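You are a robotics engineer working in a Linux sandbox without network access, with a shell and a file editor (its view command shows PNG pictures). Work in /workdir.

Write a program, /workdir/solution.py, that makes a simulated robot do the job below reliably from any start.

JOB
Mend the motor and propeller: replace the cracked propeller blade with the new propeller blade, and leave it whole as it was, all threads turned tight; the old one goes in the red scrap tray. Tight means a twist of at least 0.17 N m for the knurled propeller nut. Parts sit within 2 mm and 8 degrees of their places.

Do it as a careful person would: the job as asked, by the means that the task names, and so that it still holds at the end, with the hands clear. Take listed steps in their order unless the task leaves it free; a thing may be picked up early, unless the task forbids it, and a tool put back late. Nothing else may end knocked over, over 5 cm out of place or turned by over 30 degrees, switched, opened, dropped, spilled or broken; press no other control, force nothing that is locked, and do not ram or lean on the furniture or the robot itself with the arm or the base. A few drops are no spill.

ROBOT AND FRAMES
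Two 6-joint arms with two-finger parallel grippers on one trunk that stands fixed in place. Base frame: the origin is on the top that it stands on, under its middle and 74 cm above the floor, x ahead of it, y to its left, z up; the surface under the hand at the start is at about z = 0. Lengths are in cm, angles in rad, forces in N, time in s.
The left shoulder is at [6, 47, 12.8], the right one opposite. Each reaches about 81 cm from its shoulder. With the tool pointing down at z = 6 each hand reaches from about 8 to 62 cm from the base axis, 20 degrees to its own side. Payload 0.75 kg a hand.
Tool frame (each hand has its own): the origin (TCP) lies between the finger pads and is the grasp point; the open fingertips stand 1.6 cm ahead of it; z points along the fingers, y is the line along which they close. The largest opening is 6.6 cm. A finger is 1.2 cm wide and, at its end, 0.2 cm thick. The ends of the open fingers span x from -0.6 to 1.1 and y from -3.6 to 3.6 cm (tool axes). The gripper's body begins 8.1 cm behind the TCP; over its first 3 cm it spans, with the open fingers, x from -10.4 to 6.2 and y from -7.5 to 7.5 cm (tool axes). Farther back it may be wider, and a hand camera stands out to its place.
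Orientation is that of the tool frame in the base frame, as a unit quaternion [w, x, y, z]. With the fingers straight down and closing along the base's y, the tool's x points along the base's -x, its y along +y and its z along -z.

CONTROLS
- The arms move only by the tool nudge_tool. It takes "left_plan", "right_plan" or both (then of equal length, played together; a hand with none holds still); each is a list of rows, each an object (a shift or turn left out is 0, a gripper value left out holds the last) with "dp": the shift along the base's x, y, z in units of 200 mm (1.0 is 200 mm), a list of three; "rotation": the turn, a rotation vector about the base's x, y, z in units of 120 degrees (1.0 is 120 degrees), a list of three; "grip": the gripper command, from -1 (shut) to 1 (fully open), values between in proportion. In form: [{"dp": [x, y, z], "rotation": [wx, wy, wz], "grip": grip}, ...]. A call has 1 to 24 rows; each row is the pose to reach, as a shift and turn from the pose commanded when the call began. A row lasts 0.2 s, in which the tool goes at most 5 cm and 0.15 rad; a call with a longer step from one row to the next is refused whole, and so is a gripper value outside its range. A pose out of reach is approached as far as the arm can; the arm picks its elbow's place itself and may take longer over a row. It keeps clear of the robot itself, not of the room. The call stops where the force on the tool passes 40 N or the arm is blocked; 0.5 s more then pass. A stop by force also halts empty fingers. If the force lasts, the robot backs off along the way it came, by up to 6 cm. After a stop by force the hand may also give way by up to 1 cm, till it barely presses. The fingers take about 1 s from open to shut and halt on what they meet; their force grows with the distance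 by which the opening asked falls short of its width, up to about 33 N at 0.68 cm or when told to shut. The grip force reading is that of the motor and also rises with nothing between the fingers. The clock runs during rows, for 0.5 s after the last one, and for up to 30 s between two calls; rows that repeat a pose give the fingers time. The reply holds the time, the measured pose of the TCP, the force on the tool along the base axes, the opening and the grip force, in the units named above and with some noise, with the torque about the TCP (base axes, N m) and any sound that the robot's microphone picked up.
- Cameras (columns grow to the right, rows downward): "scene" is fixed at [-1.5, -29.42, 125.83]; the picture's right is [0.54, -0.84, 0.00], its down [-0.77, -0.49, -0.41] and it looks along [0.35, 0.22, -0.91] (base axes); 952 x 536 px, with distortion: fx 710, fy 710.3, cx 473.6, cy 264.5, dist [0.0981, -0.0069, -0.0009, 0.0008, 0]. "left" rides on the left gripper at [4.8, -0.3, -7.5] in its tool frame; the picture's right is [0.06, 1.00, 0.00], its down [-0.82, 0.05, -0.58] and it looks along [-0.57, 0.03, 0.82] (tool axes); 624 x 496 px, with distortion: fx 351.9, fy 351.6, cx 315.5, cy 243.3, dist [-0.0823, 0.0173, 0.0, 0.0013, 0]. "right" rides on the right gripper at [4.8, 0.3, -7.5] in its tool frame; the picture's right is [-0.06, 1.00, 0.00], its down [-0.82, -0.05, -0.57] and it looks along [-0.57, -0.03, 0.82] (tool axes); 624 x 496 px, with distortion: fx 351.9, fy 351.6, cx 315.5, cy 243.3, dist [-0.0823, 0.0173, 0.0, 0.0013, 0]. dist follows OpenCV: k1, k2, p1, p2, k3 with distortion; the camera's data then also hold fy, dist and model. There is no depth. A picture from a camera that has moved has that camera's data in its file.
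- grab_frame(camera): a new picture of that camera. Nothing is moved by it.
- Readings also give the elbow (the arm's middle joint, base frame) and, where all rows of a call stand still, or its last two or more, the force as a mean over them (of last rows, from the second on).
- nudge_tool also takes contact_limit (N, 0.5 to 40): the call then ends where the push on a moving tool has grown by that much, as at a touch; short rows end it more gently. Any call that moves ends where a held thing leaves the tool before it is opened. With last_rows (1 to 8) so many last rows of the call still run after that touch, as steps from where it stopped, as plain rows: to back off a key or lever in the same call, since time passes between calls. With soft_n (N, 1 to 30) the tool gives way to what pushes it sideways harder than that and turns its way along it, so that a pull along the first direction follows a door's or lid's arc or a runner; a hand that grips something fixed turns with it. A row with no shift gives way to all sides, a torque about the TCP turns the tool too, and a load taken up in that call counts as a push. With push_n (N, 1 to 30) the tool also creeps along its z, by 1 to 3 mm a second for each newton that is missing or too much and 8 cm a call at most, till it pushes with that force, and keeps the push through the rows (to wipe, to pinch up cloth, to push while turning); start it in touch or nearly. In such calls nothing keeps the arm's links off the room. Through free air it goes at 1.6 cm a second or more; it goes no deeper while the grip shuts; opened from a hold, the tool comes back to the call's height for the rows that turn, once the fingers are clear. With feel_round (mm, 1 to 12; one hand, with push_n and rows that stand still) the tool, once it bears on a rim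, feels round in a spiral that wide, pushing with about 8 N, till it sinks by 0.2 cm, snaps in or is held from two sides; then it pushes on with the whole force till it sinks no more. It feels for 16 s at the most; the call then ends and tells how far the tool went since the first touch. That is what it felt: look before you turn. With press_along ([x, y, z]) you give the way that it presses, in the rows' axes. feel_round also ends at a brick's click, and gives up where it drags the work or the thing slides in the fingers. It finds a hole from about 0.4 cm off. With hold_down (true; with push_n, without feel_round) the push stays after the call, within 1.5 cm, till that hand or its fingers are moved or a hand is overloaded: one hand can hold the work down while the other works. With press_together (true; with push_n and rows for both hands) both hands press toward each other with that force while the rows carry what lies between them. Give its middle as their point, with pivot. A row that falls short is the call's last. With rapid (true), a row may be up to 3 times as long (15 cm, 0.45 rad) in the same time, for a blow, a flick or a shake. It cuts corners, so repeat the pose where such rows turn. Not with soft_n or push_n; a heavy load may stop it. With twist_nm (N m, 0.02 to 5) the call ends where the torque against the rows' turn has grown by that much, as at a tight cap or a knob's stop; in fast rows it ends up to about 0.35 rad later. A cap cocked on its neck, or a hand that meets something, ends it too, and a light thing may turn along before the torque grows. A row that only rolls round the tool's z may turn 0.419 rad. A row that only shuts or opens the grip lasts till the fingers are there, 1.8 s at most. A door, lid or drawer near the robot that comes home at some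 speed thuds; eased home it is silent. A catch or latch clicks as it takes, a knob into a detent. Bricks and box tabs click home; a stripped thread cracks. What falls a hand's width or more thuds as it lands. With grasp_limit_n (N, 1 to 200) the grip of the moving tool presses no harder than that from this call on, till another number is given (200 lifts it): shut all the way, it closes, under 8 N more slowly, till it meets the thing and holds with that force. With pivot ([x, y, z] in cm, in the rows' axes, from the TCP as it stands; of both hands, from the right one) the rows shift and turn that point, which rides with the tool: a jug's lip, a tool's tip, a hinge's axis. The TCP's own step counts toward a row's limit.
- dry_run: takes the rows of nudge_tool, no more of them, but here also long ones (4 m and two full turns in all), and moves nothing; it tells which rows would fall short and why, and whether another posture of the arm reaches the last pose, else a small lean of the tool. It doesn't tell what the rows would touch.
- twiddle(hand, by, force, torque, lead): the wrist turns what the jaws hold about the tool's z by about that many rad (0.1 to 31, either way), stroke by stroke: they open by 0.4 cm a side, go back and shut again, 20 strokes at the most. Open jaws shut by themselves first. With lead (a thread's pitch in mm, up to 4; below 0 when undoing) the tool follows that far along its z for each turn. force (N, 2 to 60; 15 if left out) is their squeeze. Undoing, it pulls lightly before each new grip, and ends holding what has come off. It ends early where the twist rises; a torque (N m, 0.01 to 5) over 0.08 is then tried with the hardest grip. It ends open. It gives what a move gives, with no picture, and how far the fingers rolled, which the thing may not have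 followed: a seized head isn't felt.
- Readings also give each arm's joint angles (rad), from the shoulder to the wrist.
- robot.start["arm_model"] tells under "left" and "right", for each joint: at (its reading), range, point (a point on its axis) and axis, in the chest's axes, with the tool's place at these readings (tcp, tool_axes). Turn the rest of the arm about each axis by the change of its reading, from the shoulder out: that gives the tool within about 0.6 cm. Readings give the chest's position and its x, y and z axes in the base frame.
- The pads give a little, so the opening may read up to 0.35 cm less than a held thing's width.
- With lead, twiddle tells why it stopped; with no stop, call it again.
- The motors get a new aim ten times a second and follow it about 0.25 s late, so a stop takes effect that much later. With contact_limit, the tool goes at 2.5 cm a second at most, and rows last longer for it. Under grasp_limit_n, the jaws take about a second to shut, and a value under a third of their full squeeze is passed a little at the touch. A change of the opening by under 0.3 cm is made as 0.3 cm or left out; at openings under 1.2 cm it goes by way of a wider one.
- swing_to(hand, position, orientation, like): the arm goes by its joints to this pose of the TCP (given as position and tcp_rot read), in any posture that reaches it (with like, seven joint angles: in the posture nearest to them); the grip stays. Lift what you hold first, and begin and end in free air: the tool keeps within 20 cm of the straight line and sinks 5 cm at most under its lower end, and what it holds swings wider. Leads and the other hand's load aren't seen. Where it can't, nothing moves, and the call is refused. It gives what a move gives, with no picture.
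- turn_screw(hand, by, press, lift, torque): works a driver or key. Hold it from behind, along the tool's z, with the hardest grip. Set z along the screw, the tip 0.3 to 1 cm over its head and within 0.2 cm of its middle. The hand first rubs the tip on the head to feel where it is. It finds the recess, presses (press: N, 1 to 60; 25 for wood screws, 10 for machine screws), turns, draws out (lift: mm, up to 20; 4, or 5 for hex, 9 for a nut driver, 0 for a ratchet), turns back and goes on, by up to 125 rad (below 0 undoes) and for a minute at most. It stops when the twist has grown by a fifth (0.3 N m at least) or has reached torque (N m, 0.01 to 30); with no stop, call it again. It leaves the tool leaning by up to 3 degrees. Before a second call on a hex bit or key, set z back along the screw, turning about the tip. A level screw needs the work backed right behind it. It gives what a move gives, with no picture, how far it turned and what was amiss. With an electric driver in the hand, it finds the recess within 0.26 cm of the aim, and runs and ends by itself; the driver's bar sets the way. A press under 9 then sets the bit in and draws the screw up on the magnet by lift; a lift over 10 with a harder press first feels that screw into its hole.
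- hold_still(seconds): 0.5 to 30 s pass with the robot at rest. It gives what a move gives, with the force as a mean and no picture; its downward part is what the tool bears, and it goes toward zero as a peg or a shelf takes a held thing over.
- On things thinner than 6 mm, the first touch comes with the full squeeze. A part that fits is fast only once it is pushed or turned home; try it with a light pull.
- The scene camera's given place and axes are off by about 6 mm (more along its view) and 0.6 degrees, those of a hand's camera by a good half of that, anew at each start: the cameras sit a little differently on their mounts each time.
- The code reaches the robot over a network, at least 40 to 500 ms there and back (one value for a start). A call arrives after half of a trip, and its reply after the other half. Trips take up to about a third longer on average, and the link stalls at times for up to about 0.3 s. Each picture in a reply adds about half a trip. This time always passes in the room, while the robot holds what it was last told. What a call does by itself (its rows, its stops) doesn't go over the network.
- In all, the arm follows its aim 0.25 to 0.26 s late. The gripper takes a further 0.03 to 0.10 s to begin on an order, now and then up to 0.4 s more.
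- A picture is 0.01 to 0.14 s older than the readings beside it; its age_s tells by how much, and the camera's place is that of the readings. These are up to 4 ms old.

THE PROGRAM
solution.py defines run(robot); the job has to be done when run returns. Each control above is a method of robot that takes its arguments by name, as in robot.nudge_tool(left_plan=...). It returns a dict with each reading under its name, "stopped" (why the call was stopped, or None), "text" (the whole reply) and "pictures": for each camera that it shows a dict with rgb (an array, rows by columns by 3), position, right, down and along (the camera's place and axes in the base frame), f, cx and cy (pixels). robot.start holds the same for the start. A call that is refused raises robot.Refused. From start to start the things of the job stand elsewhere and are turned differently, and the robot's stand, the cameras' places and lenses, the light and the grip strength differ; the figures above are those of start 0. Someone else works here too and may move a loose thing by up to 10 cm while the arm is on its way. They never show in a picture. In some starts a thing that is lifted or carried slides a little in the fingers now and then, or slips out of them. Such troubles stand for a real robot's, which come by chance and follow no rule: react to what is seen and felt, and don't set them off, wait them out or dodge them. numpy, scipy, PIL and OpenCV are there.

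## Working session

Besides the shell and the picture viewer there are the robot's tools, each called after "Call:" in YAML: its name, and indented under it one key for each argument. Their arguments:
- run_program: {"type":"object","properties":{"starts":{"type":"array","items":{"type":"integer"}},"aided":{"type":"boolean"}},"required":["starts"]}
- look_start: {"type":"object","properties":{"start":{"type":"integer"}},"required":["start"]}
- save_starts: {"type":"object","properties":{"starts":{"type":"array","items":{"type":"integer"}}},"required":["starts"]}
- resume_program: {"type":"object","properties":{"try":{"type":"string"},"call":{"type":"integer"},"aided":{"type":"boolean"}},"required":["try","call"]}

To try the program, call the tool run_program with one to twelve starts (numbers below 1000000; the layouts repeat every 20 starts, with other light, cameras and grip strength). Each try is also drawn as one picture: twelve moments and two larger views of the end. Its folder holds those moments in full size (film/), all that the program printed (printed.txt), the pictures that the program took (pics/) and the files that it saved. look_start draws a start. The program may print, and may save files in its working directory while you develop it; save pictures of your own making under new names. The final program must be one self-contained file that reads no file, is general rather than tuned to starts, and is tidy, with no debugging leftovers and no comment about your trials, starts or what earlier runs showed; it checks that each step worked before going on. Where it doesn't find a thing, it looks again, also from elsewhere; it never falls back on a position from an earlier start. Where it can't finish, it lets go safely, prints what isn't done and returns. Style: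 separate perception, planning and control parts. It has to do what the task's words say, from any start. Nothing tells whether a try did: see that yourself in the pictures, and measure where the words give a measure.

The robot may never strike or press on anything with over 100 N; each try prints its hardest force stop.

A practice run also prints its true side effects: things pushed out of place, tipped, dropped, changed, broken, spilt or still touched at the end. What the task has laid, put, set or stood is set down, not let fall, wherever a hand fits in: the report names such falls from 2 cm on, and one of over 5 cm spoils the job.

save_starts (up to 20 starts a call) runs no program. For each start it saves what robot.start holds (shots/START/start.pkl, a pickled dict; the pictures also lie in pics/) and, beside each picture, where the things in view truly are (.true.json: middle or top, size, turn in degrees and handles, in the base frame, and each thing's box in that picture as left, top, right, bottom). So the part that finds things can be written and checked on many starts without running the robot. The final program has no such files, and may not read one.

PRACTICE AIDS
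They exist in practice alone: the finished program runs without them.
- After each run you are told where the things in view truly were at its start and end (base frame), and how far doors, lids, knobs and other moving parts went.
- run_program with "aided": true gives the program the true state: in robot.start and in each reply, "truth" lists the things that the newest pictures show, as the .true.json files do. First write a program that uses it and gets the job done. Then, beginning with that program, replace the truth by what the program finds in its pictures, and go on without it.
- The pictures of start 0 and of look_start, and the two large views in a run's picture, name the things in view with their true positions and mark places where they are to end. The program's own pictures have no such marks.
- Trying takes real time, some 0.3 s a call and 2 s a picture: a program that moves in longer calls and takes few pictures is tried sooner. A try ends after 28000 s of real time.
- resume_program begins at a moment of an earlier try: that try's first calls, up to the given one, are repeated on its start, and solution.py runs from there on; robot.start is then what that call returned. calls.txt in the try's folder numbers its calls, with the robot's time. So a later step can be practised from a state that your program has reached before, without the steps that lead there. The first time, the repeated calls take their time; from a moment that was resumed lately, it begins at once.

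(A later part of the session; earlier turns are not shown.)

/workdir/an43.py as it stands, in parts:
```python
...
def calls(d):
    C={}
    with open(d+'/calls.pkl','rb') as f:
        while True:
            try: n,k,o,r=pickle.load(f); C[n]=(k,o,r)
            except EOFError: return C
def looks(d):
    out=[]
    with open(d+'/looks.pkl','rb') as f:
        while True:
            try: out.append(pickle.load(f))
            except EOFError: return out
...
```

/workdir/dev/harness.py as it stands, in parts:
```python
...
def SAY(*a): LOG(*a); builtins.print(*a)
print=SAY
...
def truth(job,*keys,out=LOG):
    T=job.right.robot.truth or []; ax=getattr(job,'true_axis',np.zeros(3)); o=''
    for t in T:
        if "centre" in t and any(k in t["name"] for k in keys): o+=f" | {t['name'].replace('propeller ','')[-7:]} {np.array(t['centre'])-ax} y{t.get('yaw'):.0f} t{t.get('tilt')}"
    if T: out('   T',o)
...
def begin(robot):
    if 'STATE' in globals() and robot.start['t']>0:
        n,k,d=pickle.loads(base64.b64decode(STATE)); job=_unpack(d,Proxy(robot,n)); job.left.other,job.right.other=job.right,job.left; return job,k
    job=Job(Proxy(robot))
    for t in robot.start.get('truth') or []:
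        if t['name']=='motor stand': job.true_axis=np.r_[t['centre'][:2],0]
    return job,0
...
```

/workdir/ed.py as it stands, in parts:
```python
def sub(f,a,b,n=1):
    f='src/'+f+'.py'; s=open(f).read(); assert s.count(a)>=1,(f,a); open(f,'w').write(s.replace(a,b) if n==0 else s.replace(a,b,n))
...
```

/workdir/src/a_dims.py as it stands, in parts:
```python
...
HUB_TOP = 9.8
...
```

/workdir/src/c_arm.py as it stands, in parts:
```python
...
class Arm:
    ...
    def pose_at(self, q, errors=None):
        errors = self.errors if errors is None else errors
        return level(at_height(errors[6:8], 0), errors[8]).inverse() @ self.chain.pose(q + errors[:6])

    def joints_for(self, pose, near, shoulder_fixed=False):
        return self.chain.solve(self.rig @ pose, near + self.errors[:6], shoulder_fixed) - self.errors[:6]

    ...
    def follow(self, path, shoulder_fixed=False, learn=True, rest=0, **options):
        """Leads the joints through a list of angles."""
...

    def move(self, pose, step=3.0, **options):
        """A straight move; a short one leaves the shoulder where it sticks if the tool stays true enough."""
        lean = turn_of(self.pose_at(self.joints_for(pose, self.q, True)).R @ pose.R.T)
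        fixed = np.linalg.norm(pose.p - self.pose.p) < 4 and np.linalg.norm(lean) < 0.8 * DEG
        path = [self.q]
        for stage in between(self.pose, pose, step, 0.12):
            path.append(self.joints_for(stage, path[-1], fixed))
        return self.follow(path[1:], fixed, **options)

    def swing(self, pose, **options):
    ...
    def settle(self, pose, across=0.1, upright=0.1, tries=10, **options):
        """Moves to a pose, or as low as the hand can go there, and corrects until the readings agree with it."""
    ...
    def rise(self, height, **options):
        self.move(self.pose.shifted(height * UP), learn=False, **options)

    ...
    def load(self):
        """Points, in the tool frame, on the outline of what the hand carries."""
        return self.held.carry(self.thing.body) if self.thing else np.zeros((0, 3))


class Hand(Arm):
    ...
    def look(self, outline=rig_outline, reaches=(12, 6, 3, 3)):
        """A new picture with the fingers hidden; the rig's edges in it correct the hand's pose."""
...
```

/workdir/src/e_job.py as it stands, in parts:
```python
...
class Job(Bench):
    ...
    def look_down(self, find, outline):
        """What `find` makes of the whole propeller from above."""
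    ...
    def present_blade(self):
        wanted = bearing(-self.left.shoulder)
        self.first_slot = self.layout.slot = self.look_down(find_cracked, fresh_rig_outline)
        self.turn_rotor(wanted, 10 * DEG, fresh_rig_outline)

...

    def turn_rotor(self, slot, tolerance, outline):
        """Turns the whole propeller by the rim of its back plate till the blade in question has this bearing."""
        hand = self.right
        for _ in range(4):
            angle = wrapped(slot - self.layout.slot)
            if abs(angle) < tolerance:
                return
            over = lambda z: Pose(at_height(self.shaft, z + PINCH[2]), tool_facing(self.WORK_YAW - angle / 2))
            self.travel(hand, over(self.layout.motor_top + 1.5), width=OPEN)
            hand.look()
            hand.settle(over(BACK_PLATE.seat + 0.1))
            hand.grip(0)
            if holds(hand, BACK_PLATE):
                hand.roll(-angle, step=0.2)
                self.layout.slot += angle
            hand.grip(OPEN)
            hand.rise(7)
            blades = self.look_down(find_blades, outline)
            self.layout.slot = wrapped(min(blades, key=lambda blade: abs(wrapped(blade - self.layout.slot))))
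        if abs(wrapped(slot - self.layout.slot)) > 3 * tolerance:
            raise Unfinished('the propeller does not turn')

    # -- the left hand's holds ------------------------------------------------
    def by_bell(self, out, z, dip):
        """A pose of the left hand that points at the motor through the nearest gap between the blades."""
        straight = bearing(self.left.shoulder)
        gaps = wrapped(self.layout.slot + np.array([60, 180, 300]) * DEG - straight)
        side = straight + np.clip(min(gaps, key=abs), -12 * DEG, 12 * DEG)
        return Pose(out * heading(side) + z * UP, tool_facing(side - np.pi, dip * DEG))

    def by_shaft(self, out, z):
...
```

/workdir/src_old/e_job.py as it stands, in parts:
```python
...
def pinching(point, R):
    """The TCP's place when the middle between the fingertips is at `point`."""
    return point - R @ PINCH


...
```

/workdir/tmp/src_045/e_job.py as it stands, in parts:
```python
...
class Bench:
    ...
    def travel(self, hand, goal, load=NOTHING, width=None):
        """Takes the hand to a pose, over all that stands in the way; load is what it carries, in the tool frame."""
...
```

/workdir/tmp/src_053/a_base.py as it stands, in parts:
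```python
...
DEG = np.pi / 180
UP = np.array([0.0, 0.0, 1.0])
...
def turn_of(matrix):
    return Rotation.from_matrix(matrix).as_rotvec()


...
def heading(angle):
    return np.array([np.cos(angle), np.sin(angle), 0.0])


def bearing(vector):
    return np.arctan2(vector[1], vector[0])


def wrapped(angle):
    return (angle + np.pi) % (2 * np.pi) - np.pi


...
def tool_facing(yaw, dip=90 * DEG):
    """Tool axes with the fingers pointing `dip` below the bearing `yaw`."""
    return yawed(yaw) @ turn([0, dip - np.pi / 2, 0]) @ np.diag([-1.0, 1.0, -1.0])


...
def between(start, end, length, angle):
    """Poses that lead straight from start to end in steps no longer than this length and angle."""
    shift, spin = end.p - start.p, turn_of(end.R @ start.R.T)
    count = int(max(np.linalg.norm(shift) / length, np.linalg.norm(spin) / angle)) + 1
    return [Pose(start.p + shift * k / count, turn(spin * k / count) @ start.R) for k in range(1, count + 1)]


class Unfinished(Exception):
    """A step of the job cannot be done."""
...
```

```bash
cd /workdir && cat dev/harness.py && grep -l "Trying again\|UNSETTLED" runs/063*/log.txt runs/063*/printed.txt; grep -h "Trying again" runs/063*/printed.txt runs/063*/log.txt
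```

```text
import pickle,base64,sys,traceback,time,builtins
np.set_printoptions(suppress=True,linewidth=220,precision=2)
def ypr(R): return Rotation.from_matrix(R).as_euler('ZYX',degrees=True).round(1)
def LOG(*a,**k):
    with open('log.txt','a') as f: builtins.print(*[np.round(x,2) if isinstance(x,(float,np.floating)) else x for x in a],file=f,**k)
def SAY(*a): LOG(*a); builtins.print(*a)
print=SAY
class Proxy:
    def __init__(s,robot,n=0): s._r=robot; s.n=n; s.start=robot.start; s.Refused=robot.Refused; s.last=robot.start; s.truth=robot.start.get('truth'); s.t=0; s.pics=0
    def __getattr__(s,k):
        f=getattr(s._r,k)
        def g(**kw):
            s.n+=1; r=f(**kw)
            if r.get('truth'): s.truth=r['truth']
            if 't' in r: s.last=r; s.t=r['t']
            if k=='grab_frame': s.pics+=1
            else:
                with open('calls.pkl','ab') as fl: pickle.dump((s.n,k,{a:b for a,b in kw.items() if not a.endswith('plan')},{a:b for a,b in r.items() if a not in('text','pictures','truth')}),fl)
            if r.get('stopped'): (LOG if 'torque' in r['stopped'] else SAY)('  STOP',s.n,r['stopped'][:80])
            if r.get('heard'): (LOG if r['heard'] in('pop','snap') else SAY)('  HEARD',s.n,r['heard'])
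            ex=[l for l in r['text'].split('\n') if not l.startswith(('left','right','chest','t:','truth','taken','heard','stops so')) and l.strip()]
            if ex and not r.get('stopped'): LOG('  TEXT',s.n,'|'.join(ex)[:300])
            return r
        return g
    def __reduce__(s): return (type(None),())
def truth(job,*keys,out=LOG):
    T=job.right.robot.truth or []; ax=getattr(job,'true_axis',np.zeros(3)); o=''
    for t in T:
        if "centre" in t and any(k in t["name"] for k in keys): o+=f" | {t['name'].replace('propeller ','')[-7:]} {np.array(t['centre'])-ax} y{t.get('yaw'):.0f} t{t.get('tilt')}"
    if T: out('   T',o)
def _wrap(cls,name,after):
    f=getattr(cls,name); static=isinstance(cls.__dict__[name],staticmethod)
    def g(*a,**k):
        r=f(*a,**k); after(r,*a,**k); return r
    setattr(cls,name,staticmethod(g) if static else g)
_look=Hand.look
def _look2(h,*a,**k):
    q=h.q.copy(); p=h.pose.p; P=_look(h,*a,**k)
    d={k:v for k,v in P.__dict__.items() if k not in('rgb','clear','camera')}
    d.update(camera=tuple(P.camera),tool=tuple(h.pose),width=h.width,truth=h.robot.truth,n=h.robot.n,k=h.robot.pics,side=h.side,creep=h.chain.pose(h.q).p-h.chain.pose(q).p,jump=h.pose.p-p,held=h.held and tuple(h.held),thing=h.thing and h.thing.name)
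    with open('looks.pkl','ab') as f: pickle.dump(d,f)
    if np.linalg.norm(d['jump'])>0.5: LOG('  ',h.robot.n,'jump',d['jump'],P.agreeing)
    return P
Hand.look=_look2
_wrap(Arm,'grip',lambda r,h,w: w==0 and LOG('  ',h.robot.n,'grip',h.side[0],h.width))
_wrap(Arm,'ease',lambda r,h,p,*a,**k: LOG('  ',h.robot.n,'ease',r,'err',h.pose.p-p,'push',h.push,'thing' if h.thing else 'pinch',h.carried.p if h.thing else h.pinch))
_wrap(Arm,'anchor',lambda r,h: h.robot.n>6 and SAY('  ',h.robot.n,'ANCHOR',h.side))
_wrap(Arm,'settle',lambda r,h,p,*a,**k: np.linalg.norm(h.pose.p-p.p)<0.3 or LOG('  ',h.robot.n,'UNSETTLED',h.pose.p-p.p,h.force))
_wrap(Arm,'roll',lambda r,h,a,**k: a==0.1 and LOG('  ',h.robot.n,'twist',h.q[5],h.moment[2]))
_wrap(Arm,'bear_down',lambda r,h,f: LOG('  ',h.robot.n,'bear',f,h.force))
_wrap(Bench,'see',lambda r,j,h,t,g,half: LOG('  ',h.robot.n,'see',t.name,half,r and (r.p,round(np.degrees(r.yaw)))))
_wrap(Bench,'feel_floor',lambda r,h,t,p,tool: LOG('  ',h.robot.n,'floor',r.p-p.p))
_wrap(Job,'find_on_motor',lambda r,j,t,z: LOG('  ',j.right.robot.n,'on motor',t.name,r and r.p))
_wrap(Job,'find_hub',lambda r,j,P: LOG('  ',j.right.robot.n,'hub',j.hub.p,np.degrees(j.hub.yaw)))
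_wrap(Job,'check_held',lambda r,j,P: LOG('  ',j.right.robot.n,'held',j.right.held.p,ypr(j.right.carried.R),'shaft',j.shaft))
_wrap(Job,'look_down',lambda r,j,*a: LOG('  ',j.right.robot.n,'blades',np.degrees(r)))
_wrap(Job,'screw_on',lambda r,j: LOG('   nut turn',j.nut_turn))
def _things(): return {t.name:t for t in globals().values() if isinstance(t,(Disc,Blade,Tray))}
def _pack(o):
    if isinstance(o,(Hand,Chain,Job,Layout)): return ('obj',type(o).__name__,{k:_pack(v) for k,v in o.__dict__.items() if k not in('robot','other')})
    if isinstance(o,(Disc,Blade,Tray)): return ('part',o.name)
    if isinstance(o,Pose): return ('pose',tuple(o))
    if type(o) is dict: return ('dict',[(_pack(k),_pack(v)) for k,v in o.items()])
    return ('raw',o)
def _unpack(d,robot):
    if d[0]=='raw': return d[1]
    if d[0]=='pose': return Pose(*d[1])
    if d[0]=='part': return _things()[d[1]]
    if d[0]=='dict': return {_unpack(k,robot):_unpack(v,robot) for k,v in d[1]}
    o=object.__new__(globals()[d[1]]); o.__dict__.update({k:_unpack(v,robot) for k,v in d[2].items()}); o.robot=robot; return o
def checkpoint(job,k):
    pickle.dump((job.right.robot.n,k,_pack(job)),open(f'cp_{k}.pkl','wb'))
def begin(robot):
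    if 'STATE' in globals() and robot.start['t']>0:
        n,k,d=pickle.loads(base64.b64decode(STATE)); job=_unpack(d,Proxy(robot,n)); job.left.other,job.right.other=job.right,job.left; return job,k
    job=Job(Proxy(robot))
    for t in robot.start.get('truth') or []:
        if t['name']=='motor stand': job.true_axis=np.r_[t['centre'][:2],0]
    return job,0
def drive(robot,stop=99,after=None):
    job,first=begin(robot); r=job.right.robot
    for k,(name,step) in enumerate(job.steps()):
        if k<first or k>=stop: continue
        checkpoint(job,k); LOG(f'[{k}] {name} #{r.n} t{r.t:.0f} p{r.pics}')
        try: job.attempt(step)
        except Exception as e:
            SAY('FAILED',k,r.n,repr(e),'|'.join(f'{f.name}:{f.lineno}' for f in traceback.extract_tb(e.__traceback__))); return job
        if after: after(job,k)
    checkpoint(job,min(stop,len(job.steps()))); SAY(f'END #{r.n} t{r.t:.0f} p{r.pics}')
    return job
_spot=spot
def spot(P,t,*a):
    r=_spot(P,t,*a)
    if r[0]<0.75: LOG('     spot',t.name,float(r[0]),r[1] and r[1].p)
    return r
_wrap(Picture,'share',lambda r,P,pts,col: 0.2<r<0.8 and LOG('     share',col.__name__,float(r)))
_rec=Job.recover
def _rec2(job):
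    for h in (job.left,job.right):
        if h.thing: SAY('   lost',h.thing.name,h.carried.p,h.width,'#',h.robot.n)
    _rec(job); truth(job,'blade','plate','washer','nut','orange')
Job.recover=_rec2
runs/063_start121/log.txt
runs/063_start122/log.txt
runs/063_start123/log.txt
runs/063_start124/log.txt
runs/063_start125/log.txt
runs/063_start126/log.txt
runs/063_start127/log.txt
runs/063_start128/log.txt
runs/063_start130/log.txt
runs/063_start131/log.txt
```

```bash
cd /workdir && cat runs/063_start122/log.txt | cut -c1-200 | head -150; ls runs/063_start122 runs/063_start122/film
```

```text
[0] find the motor #0 t0 p0
   3 jump [-1.08  0.37  0.05] [1.   0.45 0.94]
   6 jump [-0.25 -0.64  0.01] [1.   0.3  0.93]
[1] find the scrap tray #6 t3 p4
   7 see scrap tray 22 (array([ 12.26, -18.96,   1.2 ]), 90)
[2] bring the new blade within reach of the right hand #7 t3 p5
   10 see new blade 20 (array([ 8.56, 22.66,  2.08]), -91)
   14 see new blade 3 (array([ 8.63, 22.75,  2.08]), -90)
   16 see new blade 1 (array([ 8.69, 22.75,  2.07]), -90)
   20 ease False err [-0.03  0.06  0.96] push 4.49 pinch [ 8.65 22.49  1.31]
   20 floor [-0.    0.03  0.08]
   25 grip l 1.04
   38 ease False err [-0.1   0.12  1.44] push 4.05 thing [-10.61   8.13   2.01]
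   46 see new blade 3 (array([-10.7 ,   7.85,   2.08]), 45)
   47 UNSETTLED [-0.01  0.09  0.31] [ 5.1 15.   0.4]
   48 see new blade 1 (array([-10.81,   7.72,   2.08]), 45)
   52 ease False err [ 0.06 -0.04  0.98] push 5.21 pinch [-10.53   7.91   1.34]
   52 floor [-0.03 -0.02  0.11]
   59 grip r 1.04
   71 ease False err [-0.08 -0.19  1.56] push 6.83 thing [-17.08 -13.21   0.92]
   T  | or bell [0.  0.  8.8] y-90 t0 | rey hub [0.  0.  9.2] y180 t0 | blade [-17.3 -18.1   0.3] y-89 t5 | blade [ 3.1 -5.3  9.3] y-60 t1 | blade [3.1 5.3 9.3] y60 t1 | d blade [-6.1  0.   9.3] y-180
[3] turn the cracked blade away from the left hand #73 t121 p12
   77 blades -180.0
   83 grip r 4.92
   88 blades [ 59. 179. 299.]
[4] hold the bell #88 t150 p15
   101 grip l 4.11
   102 bear 17 [ 2.7 -4.  19.1]
[5] take off the spinner #102 t175 p19
   104 on motor spinner [-0.09 -0.02 10.97]
   107 grip r 4.92
  HEARD 108 pop
   118 ease False err [-0.08 -0.17  1.7 ] push 7.98 thing [ -9.15 -24.25   1.4 ]
[6] take off the nut #120 t205 p21
   124 on motor nut [-0.01  0.15 12.03]
   128 grip r 2.37
   137 grip r 2.37
   146 grip r 2.37
   152 grip r 2.33
   158 grip r 2.33
   164 grip r 2.33
   170 grip r 2.33
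   180 grip r 2.33
   194 ease False err [-0.02 -0.07  1.85] push 3.63 thing [ -7.37 -18.41   1.55]
[7] take off the washer #196 t345 p23
   199 on motor washer [-0.05  0.1  11.61]
   202 grip r 1.66
   214 ease False err [-0.03 -0.03  1.72] push 7.53 thing [ -1.75 -25.74   1.42]
[8] take off the back plate #216 t378 p25
   219 on motor back plate [-0.04  0.09 10.56]
   224 grip r 4.88
   234 ease False err [-0.03 -0.06  1.75] push 5.24 thing [ -1.1  -19.13   1.45]
[9] take off the hub plate #236 t410 p27
   239 on motor hub plate [-0.02  0.06  9.81]
   245 grip r 4.29
   257 ease False err [-0.14 -0.09  1.5 ] push 10.07 thing [ -9.52 -12.47   1.2 ]
   T  | or bell [0.  0.2 8.8] y30 t0 | rey hub [0.  0.2 9.2] y-60 t0 | blade [-17.3 -18.1   0.3] y-89 t5 | blade [3.  5.5 9.1] y60 t4 | blade [-6.2  0.   9.1] y-178 t4 | d blade [ 3.  -5.2  9.1] y-61 
[10] hold the hub down #259 t445 p29
   260 bear 0 [ 0.8 -2.   0. ]
   264 UNSETTLED [-0.18  0.24  0.04] [-0.5 -0.8 -4.9]
   273 UNSETTLED [ 0.04 -0.17  0.26] [ 1.9 -2.8 -1.2]
   274 bear 8 [ 0.4 -1.   3.8]
   275 grip l 0.67
   276 bear 12 [ 1.1 -4.8 11.9]
[11] scrap the cracked blade #276 t468 p31
   279 hub [0.07 0.17 9.8 ] -58.55
   281 hub [0.05 0.16 9.8 ] -58.45
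   287 grip r 1.44
   307 ease False err [-0.01 -0.08  1.87] push 4.67 thing [ 12.27 -24.45   2.85]
   310 see cracked blade 3 (array([ 12.46, -24.74,   2.47]), 98)
   T  | or bell [-0.1  0.3  8.8] y30 t1 | rey hub [-0.1  0.3  9.2] y-60 t1 | blade [-17.3 -18.1   0.3] y-89 t5 | blade [2.8 5.6 9.1] y62 t4 | blade [-6.2  0.5  9.1] y177 t4 | d blade [ 11.7 -19.5   1.
[12] let go of the hub #310 t514 p39
   313 bear 0 [ 1.6 -3.  -1.5]
[13] fit the new blade #321 t539 p39
   324 see new blade 3 (array([-16.93, -13.2 ,   0.87]), -89)
   326 see new blade 1 (array([-16.89, -13.19,   0.88]), -89)
   330 ease False err [ 0.03 -0.13  0.97] push 8.59 pinch [-16.85 -13.94   0.22]
   330 floor [0.01 0.03 0.2 ]
   335 grip r 1.04
   339 hub [-0.08  0.11  9.8 ] -60.06
   342 hub [-0.07  0.11  9.8 ] -59.89
   348 ease True err [-0.02  0.01 -0.08] push 2.21 thing [ 0.59 -1.07 10.23]
   352 grip r 0.0
   360 ease False err [ 0.13 -0.06  0.08] push 6.94 pinch [ 0.73 -1.15  9.83]
     share is_yellow 0.71
   T  | or bell [0.  0.2 8.8] y30 t0 | rey hub [-0.1  0.2  9.2] y-61 t0 | blade [ 2.8 -5.2  9.1] y-62 t4 | blade [3.  5.5 9.1] y59 t5 | blade [-6.2  0.3  9. ] y179 t5 | d blade [ 11.7 -19.5   1.9] y98
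[14] put on the hub plate #363 t598 p44
   367 see hub plate 3 (array([ -9.48, -12.51,   1.12]), 0)
   369 see hub plate 1 (array([ -9.49, -12.48,   1.13]), 0)
   374 ease False err [-0.07 -0.    1.19] push 7.69 pinch [ -9.57 -12.49   1.32]
   374 floor [-0.02  0.05  0.19]
   378 grip r 4.25
   383 held [ 0.28 -0.    1.89] [-0.1 -0.2  0.6] shaft [-0.01  0.05 13.  ]
   393 ease True err [-0.01  0.02 -0.49] push -0.82 thing [-0.04  0.01 12.  ]
   403 ease False err [0.06 0.13 0.53] push 3.67 thing [-0.02  0.08  9.93]
   407 on motor hub plate [0.02 0.08 9.82]
[15] put on the back plate #407 t657 p48
   410 see back plate 3 (array([ -1.  , -19.13,   1.23]), 0)
   412 see back plate 1 (array([ -0.98, -19.13,   1.22]), 0)
   416 ease False err [-0.04 -0.09  1.36] push 4.51 pinch [ -1.04 -19.22   1.38]
   416 floor [-0.02  0.04  0.16]
   420 grip r 4.88
   426 held [0.06 0.01 1.64] [-0.2  0.4  1.1] shaft [-0.01  0.05 13.  ]
   440 ease True err [ 0.    0.02 -0.13] push -0.14 thing [-0.02  0.04 12.37]
   449 ease False err [0.03 0.01 0.49] push 4.39 thing [-0.02  0.   10.59]
   453 on motor back plate [-0.05  0.   10.58]
[16] put on the washer #453 t718 p52
   456 see washer 3 (array([ -1.73, -25.77,   1.18]), 0)
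   458 see washer 1 (array([ -1.73, -25.78,   1.18]), 0)
   462 ease False err [-0.07 -0.12  1.33] push 6.54 pinch [ -1.81 -25.9    1.41]
   462 floor [-0.02  0.06  0.24]
   465 grip r 1.66
   472 held [ 0.31 -0.01  1.64] [ 0.2 -0.3 -0.7] shaft [-0.03  0.01 13.  ]
   484 ease True err [-0.02  0.06 -0.19] push -0.63 thing [-0.09  0.03 12.3 ]
   490 ease False err [0.04 0.01 0.49] push 4.56 thing [-0.06  0.03 11.49]
   494 on motor washer [-0.03  0.03 11.6 ]
   T  | or bell [0.  0.2 8.8] y31 t0 | rey hub [-0.1  0.2  9.2] y-59 t0 | blade [ 3.  -5.1  9.2] y-60 t3 | blade [2.9 5.5 9.1] y61 t3 | blade [-6.2  0.2  9.2] y-180 t3 | d blade [ 11.7 -19.5   1.9] y9
[17] hold the bell again #494 t772 p56
   506 grip l 4.11
   507 bear 17 [ 2.5 -5.7 16.4]
[18] screw the nut tight #507 t798 p60
   509 see nut 3 (array([ -7.35, -18.39,   1.2 ]), 0)
   511 see nut 1 (array([ -7.34, -18.39,   1.24]), 0)
   516 ease False err [-0.11 -0.16  1.19] push 7.23 pinch [ -7.58 -18.76   1.38]
   516 floor [-0.03 -0.03  0.09]
   521 grip r 2.33
   528 held [-0.02 -0.01  1.61] [149.    0.7  -0.2] shaft [-0.08  0.18 13.  ]
   538 ease False err [0.02 0.02 0.23] push 7.38 thing [-0.07  0.18 12.73]
   550 on motor nut [-0.01  0.14 12.69]
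   553 grip r 2.33
   560 grip r 2.33
   567 grip r 2.33
   573 grip r 2.37
   581 grip r 2.37
   587 grip r 2.37
   594 grip r 2.37
  STOP 595 stopped in row 6 (right hand): the torque grew by the amount asked; the commande
   597 bear 17 [ 3.2 -6.6 19.2]
   601 on motor nut [-0.07  0.1  11.99]
   606 grip r 2.37
   607 twist 0.09 0.16
   608 twist 0.19 0.11
   609 twist 0.29 0.25
   610 twist 0.38 0.31
   611 twist 0.48 0.34
   nut turn 38.3
[19] let go of the bell #613 t974 p65
   615 bear 0 [ 0.3 -0.3  0.1]
[20] turn the propeller back #622 t994 p65
   628 grip r 4.74
runs/063_start122:
calls.pkl
calls.txt
cp_0.pkl
cp_1.pkl
cp_10.pkl
cp_11.pkl
cp_12.pkl
cp_13.pkl
cp_14.pkl
cp_15.pkl
cp_16.pkl
cp_17.pkl
cp_18.pkl
cp_19.pkl
cp_2.pkl
cp_20.pkl
cp_21.pkl
cp_22.pkl
cp_23.pkl
cp_3.pkl
cp_4.pkl
cp_5.pkl
cp_6.pkl
cp_7.pkl
cp_8.pkl
cp_9.pkl
film
film.png
log.txt
looks.pkl
pics
printed.txt
solution.py

runs/063_start122/film:
00_0s.png
01_36s.png
02_84s.png
03_119s.png
04_174s.png
05_272s.png
06_377s.png
07_573s.png
08_671s.png
09_784s.png
10_967s.png
11_1097s.png
```

```bash
cd /workdir && cat > an44.py <<'E'
import pickle,sys,glob,re,numpy as np
def items(f):
    with open(f,'rb') as fl:
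        while True:
            try: yield pickle.load(fl)
            except EOFError: return
for d in sorted(glob.glob('runs/'+sys.argv[1]+'*')):
    steps=[(int(m[1]),int(m[2])) for m in re.finditer(r'^\[(\d+)\].*#(\d+)',open(d+'/log.txt').read(),re.M)]
    out=[];last=None
    for L in items(d+'/looks.pkl'):
        k=max(s for s,n in steps if n<L['n'])
        for t in L['truth'] or []:
            if sys.argv[2] in t['name'] and 'yaw' in t:
                if last is None or abs(t['yaw']-last)>=1 or k!=lk: out.append(f"{k}:{t['yaw']:.0f}")
                last,lk=t['yaw'],k
    print(d[-8:],' '.join(out))
E
python3 an44.py 063 stator; python3 - <<'E'
import json,glob
for f in sorted(glob.glob('/workdir/shots/*/pics/*.true.json')):
    T=json.load(open(f))
    T=T if isinstance(T,list) else T.get('things',T)
    for t in T:
        if 'stator' in t['name']: print(f,t); raise SystemExit
E
```

```text
start120 4:-63 5:-63 6:-63 7:-63 8:-63 9:-63 17:-63 18:-63 18:-64 20:-64 20:-65 21:-65
start121 4:-87 5:-87 6:-87 7:-87 8:-87 9:-87 17:-88 18:-88 20:-89 21:-89
start122 4:-32 5:-32 6:-32 7:-32 8:-32 9:-32 17:-32 18:-32 18:-33 20:-33 20:-34 21:-34
start123 4:-89 5:-89 6:-89 7:-89 8:-89 9:-89 17:-88 18:-88 18:-89 20:-89 20:-91 21:-91
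start124 4:-62 5:-62 6:-63 6:-62 7:-62 8:-62 9:-62 17:-62 18:-62 18:-63 20:-63 20:-87 20:-89 20:-90 21:-90 21:-89
start125 4:-90 5:-90 6:-90 7:-90 8:-90 9:-90 17:-90 18:-90 18:-91 20:-91 20:-119 21:-119
start126 4:-70 5:-70 5:-69 6:-69 7:-69 8:-69 9:-69 17:-69 18:-69 18:-70 20:-71 20:-74 21:-74
start127 4:-90 5:-90 6:-90 6:-89 7:-89 8:-89 9:-89 17:-89 18:-89 18:-90 20:-90 20:-91 21:-91
start128 4:-85 5:-85 6:-85 7:-85 8:-85 9:-85 17:-85 18:-85 18:-84 20:-85 21:-85
start129 4:-83 5:-83 6:-83 6:-81 7:-81 8:-81 9:-81 17:-80 18:-80 20:-83 21:-83
start130 4:-68 5:-67 6:-67 7:-67 8:-67 9:-67 17:-68 18:-68 18:-69 20:-69 20:-73 21:-73
start131 4:-89 5:-89 6:-89 6:-88 7:-88 8:-88 9:-88 17:-88 18:-88 18:-89 18:-88 20:-88 20:-90 21:-90
```

```bash
cd /workdir && cat > an45.py <<'E'
import pickle,sys,glob,re,numpy as np
np.set_printoptions(suppress=True,precision=2,linewidth=200)
def items(f):
    with open(f,'rb') as fl:
        while True:
            try: yield pickle.load(fl)
            except EOFError: return
for d in sorted(glob.glob('runs/'+sys.argv[1]+'*')):
    txt=open(d+'/log.txt').read()
    C={c[0]:c for c in items(d+'/calls.pkl')}
    for k in (3,20):
        seg=txt.split(f'\n[{k}] ')[1].split('\n[')[0]
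        for m in re.finditer(r'(\d+) grip r ([\d.]+)',seg):
            n=int(m[1]); a,b,c=C[n-1][3],C[n][3],C[n+1][3]
            f=lambda r:np.array(r['right_ft_force']); p=lambda r:np.array(r['right_position'])
            print(d[-3:],k,m[2],'F',f(a),f(b),f(c),'dp',p(b)-p(a),p(c)-p(b))
E
python3 an45.py 063; cat src/a_dims.py; grep -n "PINCH\|CORNER\|^FINGER" src/a_base.py src/b1_pic.py | head
```

```text
120 3 4.9 F [5.1 7.4 1.6] [-1.5 -2.2 -0.3] [-2.4 -1.3  0. ] dp [ 0.07 -0.1   0.01] [-0.05  0.1   0.02]
120 20 4.8 F [2.6 5.7 2.7] [2.2 4.7 0.6] [5.1 8.4 6.8] dp [ 0.   -0.01 -0.01] [0.04 0.08 0.  ]
121 3 4.91 F [2.2 3.1 0.4] [1.6 4.2 0.8] [1.3 1.2 0.2] dp [ 0.01 -0.02  0.  ] [-0.04 -0.03  0.01]
121 20 4.73 F [2.5 4.6 1.4] [3.5 5.  4.3] [2.1 3.3 3. ] dp [-0.02 -0.05 -0.07] [0.13 0.01 0.01]
121 20 4.84 F [ 0.5 -0.2  2.5] [-1.  -1.5  5.4] [-0.4 -2.4  4.5] dp [-0.03 -0.04 -0.11] [ 0.02 -0.01  0.  ]
122 3 4.92 F [3.6 6.9 2.6] [0.4 0.3 1.1] [-3.8 -3.9  0.3] dp [ 0.04 -0.02  0.  ] [-0.21  0.08 -0.01]
122 20 4.74 F [-1.2 -1.1 -1.1] [-2.5 -4.6  0.4] [2.7 4.6 6. ] dp [ 0.07 -0.05  0.18] [-0.05  0.09 -0.04]
122 20 4.85 F [3.8 5.5 2.6] [2.8 5.  0.9] [2.7 4.5 1.8] dp [-0.03  0.   -0.01] [-0.02 -0.02  0.  ]
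123 3 4.9 F [4.7 6.  1.6] [ 1.1  1.9 -0.5] [0.9 1.3 0.2] dp [-0.04  0.01 -0.01] [-0.08  0.05  0.03]
123 20 4.87 F [3.5 6.8 2.2] [ 2.1  2.9 -0.1] [5.4 8.5 6.1] dp [ 0.01 -0.02 -0.02] [ 0.09  0.01 -0.02]
124 3 4.91 F [2.1 4.9 0.7] [4.7 8.8 2.7] [ 2.6  3.3 -0.5] dp [ 0.05 -0.04 -0.01] [-0.03  0.    0.02]
124 20 4.73 F [2.5 4.7 1.3] [4.7 8.2 6.9] [3.2 6.5 6.5] dp [-0.05 -0.02 -0.01] [ 0.14 -0.05  0.02]
124 20 4.73 F [-2.5 -4.1 -0.7] [-0.9 -1.5 -0.3] [6.  7.5 6.9] dp [0.01 0.02 0.01] [ 0.1   0.01 -0.02]
124 20 4.84 F [3.9 6.3 1.2] [1.1 2.4 1.6] [3.7 4.7 3.1] dp [ 0.05 -0.02 -0.02] [ 0.01 -0.01 -0.01]
125 3 4.92 F [4.2 8.  3.3] [ 4.7 10.1  6.7] [-3.9 -5.6  0. ] dp [ 0.03 -0.09  0.  ] [ 0.   -0.04  0.04]
125 20 4.74 F [-3.2 -4.4 -2. ] [-3.5 -7.5 -0.1] [5.1 6.4 4.7] dp [ 0.07 -0.03  0.02] [ 0.05  0.02 -0.05]
125 20 4.81 F [3.8 7.3 2.3] [ 1.  -0.2 -0.1] [2.4 2.4 0.3] dp [ 0.03 -0.02  0.  ] [ 0.01 -0.01  0.  ]
126 3 4.91 F [-2.4 -4.1 -2.4] [-2.7 -3.8 -0.1] [0.5 5.3 2.2] dp [-0.04 -0.06  0.02] [-0.13  0.22 -0.04]
126 20 4.87 F [4.7 7.7 3.4] [-0.6 -2.2 -0.8] [5.2 8.9 4.9] dp [-0.01  0.    0.  ] [-0.02  0.04 -0.01]
127 3 4.91 F [-3.7 -5.4 -3.3] [-0.8 -2.3 -0.6] [ 4.6  7.3 -0.3] dp [0.01 0.   0.02] [ 0.11 -0.03  0.03]
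127 20 4.88 F [-3.1 -5.9 -2.7] [1.4 2.  1.7] [6.1 9.6 7.7] dp [ 0.01 -0.03  0.01] [ 0.27 -0.05  0.  ]
128 3 4.9 F [0.6 0.9 0.1] [-0.7  0.4  0.4] [-3.4 -5.5 -0.2] dp [-0.01 -0.01  0.  ] [ 0.   -0.08  0.03]
128 20 4.87 F [4.7 7.2 2.5] [5.5 8.5 6.4] [2.3 1.1 1. ] dp [-0.03 -0.03 -0.05] [ 0.02 -0.01  0.01]
129 3 4.9 F [4.6 7.5 2.3] [4.2 4.7 0.9] [ 1.1  2.  -0.4] dp [-0.03  0.    0.  ] [-0.05 -0.04  0.08]
129 20 4.77 F [2.1 5.6 1.7] [ 0.8 -0.3  0. ] [1.1 2.2 1.5] dp [ 0.   -0.01 -0.01] [0.1  0.02 0.  ]
129 20 4.77 F [3.3 5.6 2.7] [4.7 8.5 6.5] [-2.9 -4.4 -0.5] dp [ 0.08  0.02 -0.06] [-0.04 -0.07 -0.01]
130 3 4.91 F [-3.6 -5.7 -1.9] [-0.8 -2.  -0.1] [1.7 1.4 0.1] dp [-0.02  0.02  0.01] [ 0.02 -0.08  0.04]
130 20 4.82 F [ 0.5 -0.5 -0.7] [-2.6 -3.6 -0.3] [2.  3.3 0.7] dp [ 0.    0.02 -0.01] [-0.08  0.01  0.02]
131 3 4.92 F [4.5 4.8 1.1] [ 1.8  2.3 -0.1] [0.6 1.4 1.2] dp [-0.01 -0.01 -0.01] [-0.03 -0.02  0.  ]
131 20 4.82 F [-0.5 -0.2  0.5] [3.1 5.7 2.2] [2.5 6.  3.7] dp [ 0.04 -0.04  0.  ] [ 0.    0.1  -0.01]
# ---------------------------------------------------------------------------
# Dimensions
# ---------------------------------------------------------------------------
FINGER = np.array([[-1.574, 0.403, -2.5], [-0.101, -0.017, 1.472], [0.875, 0.032, 1.602], [1.551, 1.775, -2.0]])
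PINCH = np.array([0.33, 0.0, 1.55])     # the middle between the fingertips, in the tool frame
CORNER = FINGER[2] * [1, 0, 1]          # the same for their corners on the camera's side
EMPTY, OPEN = 0.07, 6.6                 # the fingers' openings with nothing between them
BOARD = (-13.0, 21.0, 28.0)             # near edge, far edge, half width
BOARD_TOP = 1.2
BELL_WIDTH, SHAFT_WIDTH = 4.1, 0.7      # as the fingers read them
HUB_TOP = 9.8
SHAFT_TOP = 13.0
PIN = 1.36                              # a blade pin's distance from the axis
THREAD_LEAD = 0.15 / (2 * np.pi)        # cm a radian
THREAD_TURN = 38.0                      # how far the nut turns from the shaft's end to its seat
STROKE = 5.2                            # how far the wrist turns the nut at a time
TIGHT = 0.31                            # N m at the wrist: the nut's 0.17 with room for friction and noise
PROBES = (0, 0, 0.08, -0.08, 0.16, -0.16)   # shifts along the line of sight at which a fit is tried


def pinching(point, R):
    """The tool's pose with the middle between the fingertips at `point`."""
    return Pose(point - R @ PINCH, R)
```

```bash
cd /workdir && cat src/b2_rig.py; cat v.py; grep -n "^\[[345]\]" runs/063_start122/log.txt; ls runs/063_start122/pics | sed -n 14,22p
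```

```text
# ---------------------------------------------------------------------------
# Perception: the hand cameras and the rig
# ---------------------------------------------------------------------------
def given_mount(side):
    """The hand camera's pose in the tool frame as the robot gives it."""
    sign = 1 if side == 'left' else -1
    ahead = unit(np.array([-0.574, 0.035 * sign, 0.818]))
    right = unit(np.cross(np.cross(ahead, [0.06 * sign, 0.998, 0.0]), ahead))
    return Pose(np.array([4.8, -0.3 * sign, -7.5]), np.array([right, np.cross(ahead, right), ahead]).T)


def find_mount(picture, side, width):
    """The camera's true seat on the hand, from the outline of the open fingers."""
    edges = []
    for sign in (1, -1):
        points, directions = along(FINGER * [1, sign, 1] + [0, sign * width / 2, 0], 0.15, 0.2)
        use = points[:, 2] > np.where(points[:, 0] > 0.5, -0.9, -2.1)
        edges.append((points[use], -sign * directions[use], finger_edge))
    place, axes = given_mount(side)
    camera = lambda x: Pose(place + 0.3 * x[:3], turn(0.25 * DEG * x[3:]) @ axes)
    x, _, agreeing = fit_outline(picture, lambda eye: edges, camera, 6, (35, 20, 8, 4, 3))
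    return camera(x) if agreeing.min() > 0.5 else None


def finger_bodies(width):
    """Corners, in the tool frame, of two bodies that hold all that the camera sees of the fingers."""
    corners = np.vstack([FINGER, FINGER[1:3] + [0, 0.2, 0], [[1.6, 4.5, -2.5], [-1.5, 9, -3], [-3.0, 0.85, -6.3], [-3.0, 9, -6.3]]])
    return [(corners + [0, width / 2, 0]) * [1, sign, 1] for sign in (1, -1)]


def rig_bodies(bearings, top):
    """Corners of the bodies that hold the stand, the motor and the blades on it."""
    blades = [level(np.zeros(3), angle).carry(np.vstack([oblong(11, 3.8, z, 7) for z in (8.0, 10.2)])) for angle in bearings]
    return [np.vstack([oblong(10, 12, z) for z in (BOARD_TOP, 3.2)]), np.vstack([circle(2.6, z, 12) for z in (3, top)])] + blades


def rig_outline(eye):
    points, directions = along(oblong(9.72, 11.72, 3.17), 0.2, 0.5)
    far = ((eye - points) * np.cross(directions, UP)).sum(1) < -0.3
    return [(*along(oblong(33.92, 56.0, BOARD_TOP, 4.0), 0.7, 0.5), board_edge), (points[far], directions[far], stand_edge)]


def fresh_rig_outline(eye):
    """The rig before any work, with the spinner in its place."""
    points, directions = silhouette(SPINNER.profile, eye - SPINNER.seat * UP, 0.3)
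    return rig_outline(eye) + [(points + SPINNER.seat * UP, directions, edge_of(is_orange))]


def bell_outline(eye):
    """The rig with the rims of the motor bell's two red rings, as it looks from the side."""
    edges = []
    for radius, z, sense in [(2.1, 5.05, -1), (2.1, 6.75, 1), (1.9, 7.7, -1)][:3 if eye[2] > 8.2 else 2]:
        points, directions = along(circle(radius, z), 0.15)
        near = (unit(points * [1, 1, 0]) * unit((eye - points) * [1, 1, 0])).sum(1) > 0.3
        edges.append((points[near], sense * directions[near], red_edge))
    points, directions = silhouette(((2.1, 5.2), (2.1, 6.6)), eye, 0.1)
    upright = abs(directions[:, 2]) > 0.9
    return rig_outline(eye) + edges + [(points[upright], directions[upright], darker_edge)]


def ring_mean(values, inner, outer, cell):
    """For each cell of a plan view, the mean of the values in a ring round it."""
    steps = np.arange(-int(outer / cell), int(outer / cell) + 1) * cell
    radius = np.hypot(*np.meshgrid(steps, steps))
    ring = ((radius >= inner) & (radius <= outer)).astype(np.float32)
    return cv2.filter2D(values.astype(np.float32), -1, ring / ring.sum(), borderType=cv2.BORDER_CONSTANT)


def find_rig(picture, middle, half):
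    """Roughly where the motor's axis is: an orange spinner above a blue stand."""
    points, tone, shown = picture.plan_view(at_height(middle, 12.5), half, 0.25)
    orange = ring_mean(is_orange(tone) * shown, 0, 2.6, 0.25)
    _, tone, shown = picture.plan_view(at_height(middle, 3.2), half, 0.25)
    score = orange * ramp(ring_mean(is_blue(tone) * shown, 3.0, 5.5, 0.25), 0.0, 0.25)
    return at_height(points.reshape(-1, 3)[score.argmax()], 0) if score.max() > 0.3 else None


def find_blades(picture):
    """The bearings of the rotor's three blades, from their yellow tips, or None."""
    bearings, fan = np.arange(360) * DEG, np.array([heading(angle) for angle in np.arange(360) * DEG])
    pixels = picture.project(np.linspace(10.6, 11.2, 5)[:, None, None] * fan + 9.4 * UP)
    yellow = (is_yellow(picture.tone(picture.colours(pixels))) * picture.shows(pixels)).mean(0)
    tips = np.convolve(np.tile(yellow.reshape(3, 120).sum(0), 3), np.hanning(9), 'same')[120:240]
    return bearings[tips.argmax()::120] if tips.max() > 3 else None


def find_cracked(picture):
    """The bearing of the rotor blade that shows white cracks, or None."""
    streaks, blades = {}, find_blades(picture)
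    if blades is None:
        return None
    for angle in blades:
        foil = np.stack(np.meshgrid(np.arange(3.5, 9.8, 0.04), np.arange(-0.6, 0.6, 0.04), [9.5]), -1)[:, :, 0]
        pixels = picture.project(foil @ yawed(angle).T)
        light = picture.tone(picture.colours(pixels))[2].astype(np.float32)
        thin = cv2.morphologyEx(light, cv2.MORPH_TOPHAT, np.ones((1, 13)))
        streaks[wrapped(angle)] = ((thin > 0.25) * picture.shows(pixels)).mean()
    cracked, other = sorted(streaks, key=streaks.get, reverse=True)[:2]
    return cracked if streaks[cracked] > max(0.05, 1.6 * streaks[other]) else None


exec(open('/workdir/dv.py').read())
import argparse
a=argparse.ArgumentParser();a.add_argument('run');a.add_argument('n',nargs='+');a.add_argument('-c',type=int,default=3);a.add_argument('-s',type=float,default=.7);a.add_argument('--crop');a.add_argument('-t',type=int)
a=a.parse_args()
ns=range(*map(int,a.n[0].split('-'))) if '-' in a.n[0] else list(map(int,a.n))
view(a.run,ns,a.t,a.c,a.s,[int(x) for x in a.crop.split(',')] if a.crop else None)
22:[3] turn the cracked blade away from the left hand #73 t121 p12
26:[4] hold the bell #88 t150 p15
29:[5] take off the spinner #102 t175 p19
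006_right.png
007_right.json
007_right.png
012_left.json
012_left.png
017_left.json
017_left.png
020_left.json
020_left.png
```

```bash
cd /workdir && cp -r src tmp/src_063 && cat ed.py && python3 - <<'E'
exec(open('ed.py').read())
sub('c_arm','''    def move(self, pose, step=3.0, **options):
        """A straight move; a short one leaves the shoulder where it sticks if the tool stays true enough."""
        lean = turn_of(self.pose_at(self.joints_for(pose, self.q, True)).R @ pose.R.T)
        fixed = np.linalg.norm(pose.p - self.pose.p) < 4 and np.linalg.norm(lean) < 0.8 * DEG
        path = [self.q]
        for stage in between(self.pose, pose, step, 0.12):
            path.append(self.joints_for(stage, path[-1], fixed))
        return self.follow(path[1:], fixed, **options)
''','''    def trace(self, poses, shoulder_fixed=False, **options):
        """Leads the tool through a list of poses."""
        path = [self.q]
        for pose in poses:
            path.append(self.joints_for(pose, path[-1], shoulder_fixed))
        return self.follow(path[1:], shoulder_fixed, **options)

    def move(self, pose, step=3.0, **options):
        """A straight move; a short one leaves the shoulder where it sticks if the tool stays true enough."""
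        lean = turn_of(self.pose_at(self.joints_for(pose, self.q, True)).R @ pose.R.T)
        fixed = np.linalg.norm(pose.p - self.pose.p) < 4 and np.linalg.norm(lean) < 0.8 * DEG
        return self.trace(between(self.pose, pose, step, 0.12), fixed, **options)
''')
s=open('src/e_job.py').read()
a=s.index('    def turn_rotor('); b=s.index("    # -- the left hand's holds")
s=s[:a]+'''    def turn_rotor(self, slot, tolerance, outline):
        """Leads the propeller round, one blade loosely between the fingers, till the blade in question has this bearing."""
        hand, opening, slack = self.right, 3.0, 4 * DEG
        astride = lambda angle, z: pinching(5.8 * heading(angle) + z * UP, tool_facing(angle + np.pi))
        for _ in range(4):
            angle = wrapped(slot - self.layout.slot)
            if abs(angle) < tolerance:
                return
            first = min(self.layout.blades, key=lambda blade: abs(wrapped(blade + angle / 2 - bearing(hand.shoulder))))
            self.travel(hand, astride(first, HUB_TOP + 2.5), width=opening)
            hand.look()
            hand.settle(astride(first, HUB_TOP + 0.8), across=0.15, upright=0.3)
            hand.settle(astride(first, HUB_TOP - 1.5), across=0.25, upright=0.3)
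            way = np.linspace(0, angle + np.sign(angle) * slack, int(abs(angle) / 0.05) + 4)[1:]
            hand.trace([astride(first + turned, HUB_TOP - 1.5) for turned in way])
            hand.rise(4)
            self.layout.slot += angle
            blades = self.look_down(find_blades, outline)
            self.layout.slot = wrapped(min(blades, key=lambda blade: abs(wrapped(blade - self.layout.slot))))
        if abs(wrapped(slot - self.layout.slot)) > 3 * tolerance:
            raise Unfinished('the propeller does not turn')

'''+s[b:]
open('src/e_job.py','w').write(s)
E
cat > body.py <<'E'
def run(robot):
    job,k=begin(robot); h=job.right
    job.present_blade(); SAY('slot',np.degrees(job.layout.slot),h.robot.n)
    for target in (np.pi,-60*DEG,np.pi,-60*DEG,np.pi):
        job.turn_rotor(target,3*DEG,fresh_rig_outline); SAY('slot',np.degrees(job.layout.slot),h.robot.n); truth(job,'ller blade','bell','stator','stand',out=SAY)
E
./mk.sh 063_start122 3
```

```text
def sub(f,a,b,n=1):
    f='src/'+f+'.py'; s=open(f).read(); assert s.count(a)>=1,(f,a); open(f,'w').write(s.replace(a,b) if n==0 else s.replace(a,b,n))
def rep(f,a,b,new):
    f='src/'+f+'.py'; s=open(f).read(); i=s.index(a); j=s.index(b,i+1) if b else len(s); open(f,'w').write(s[:i]+new+s[j:])
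```

Call:
resume_program:
  try: "063_start122"
  call: 73
  aided: true

```text
start 122: the program ran to its end; ended at 369 s after 122 calls; force stops 0; side effects: none; picture: runs/064_start122/film.png
truly, at the start (base frame, cm): black cross mount middle [33.0, -1.5, 4.8], turned -90.0 degrees; red motor bell middle [33.0, -1.5, 8.8], turned -90.0 degrees; silver drive collar middle [33.0, -1.5, 8.2], turned -90.0 degrees; grey propeller hub middle [33.0, -1.5, 9.2], turned 180.0 degrees; propeller blade middle [41.5, 16.4, 1.5], turned -90.0 degrees; propeller blade middle [36.1, -6.8, 9.3], turned -60.0 degrees; propeller blade middle [36.1, 3.8, 9.3], turned 60.0 degrees; blue hub plate middle [33.0, -1.5, 10.1], turned -90.0 degrees; white spinner back plate middle [33.0, -1.5, 10.9], turned -90.0 degrees; orange spinner middle [33.0, -1.5, 13.3], turned -90.0 degrees; cracked propeller blade middle [26.9, -1.5, 9.3], turned -180.0 degrees; red scrap tray top [45.5, -20.5, 1.6], turned 90.0 degrees; motor stand middle [33.0, -1.5, 3.0], turned -90.0 degrees; motor building board middle [37.0, -1.5, 0.6], turned -90.0 degrees; red scrap tray middle [45.5, -20.5, 2.3], turned -90.0 degrees; motor leaflet middle [66.5, 1.6, 13.3], turned -89.0 degrees
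truly, at the end (base frame, cm): black cross mount middle [33.0, -1.5, 4.8], turned -90.0 degrees; red motor bell middle [32.9, -1.5, 8.8], turned -87.0 degrees; silver drive collar middle [32.9, -1.5, 8.2], turned -87.0 degrees; grey propeller hub middle [32.9, -1.5, 9.2], turned -177.0 degrees; propeller blade middle [15.7, -19.6, 0.3], turned -89.0 degrees; propeller blade middle [36.1, -6.7, 9.3], turned -58.0 degrees; propeller blade middle [35.5, 4.0, 9.3], turned 66.0 degrees; blue hub plate middle [32.9, -1.5, 10.1], turned -87.0 degrees; white spinner back plate middle [32.9, -1.5, 10.9], turned -87.0 degrees; orange spinner middle [32.9, -1.5, 13.3], turned -87.0 degrees; cracked propeller blade middle [26.8, -1.7, 9.3], turned -179.0 degrees; red scrap tray top [45.5, -20.5, 1.6], turned 90.0 degrees; motor stand middle [33.0, -1.5, 3.0], turned -90.0 degrees; motor building board middle [37.0, -1.5, 0.6], turned -90.0 degrees; red scrap tray middle [45.5, -20.5, 2.3], turned -90.0 degrees; motor leaflet middle [66.5, 1.6, 13.3], turned -89.0 degrees
slot -65.00000000000003 89
slot -178.00000000000003 121
   T  | or bell [0.  0.  8.8] y-87 t0 | blade [-17.3 -18.1   0.3] y-89 t5 | blade [ 3.2 -5.2  9.3] y-58 t1 | blade [2.7 5.5 9.3] y63 t1 | d blade [-6.2 -0.1  9.3] y-180 t1 | r stand [0. 0. 3.] y-90 t0
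slot -62.99999999999995 132
   T  | or bell [0.  0.  8.8] y26 t0 | blade [-17.3 -18.1   0.3] y-89 t5 | blade [3.5 5.  9.3] y55 t1 | blade [-6.1  0.3  9.3] y177 t1 | d blade [ 2.9 -5.5  9.3] y-62 t1 | r stand [0. 0. 3.] y-90 t0
slot -178.99999999999997 143
   T  | or bell [-0.1  0.   8.8] y-88 t0 | blade [-17.3 -18.1   0.3] y-89 t5 | blade [ 3.1 -5.3  9.3] y-60 t1 | blade [2.7 5.4 9.3] y64 t1 | d blade [-6.2  0.   9.3] y179 t1 | r stand [0. 0. 3.] y-90 t0
slot -62.99999999999995 154
   T  | or bell [ 0.1 -0.1  8.8] y25 t0 | blade [-17.3 -18.1   0.3] y-89 t5 | blade [3.6 4.9 9.3] y54 t1 | blade [-6.   0.3  9.3] y177 t1 | d blade [ 2.8 -5.5  9.3] y-63 t1 | r stand [0. 0. 3.] y-90 t0
slot -176.99999999999997 195
   T  | or bell [-0.1  0.   8.8] y-87 t0 | blade [-17.3 -18.1   0.3] y-89 t5 | blade [ 3.1 -5.2  9.3] y-58 t1 | blade [2.5 5.5 9.3] y66 t1 | d blade [-6.2 -0.2  9.3] y-179 t1 | r stand [0. 0. 3.] y-90 t0
```

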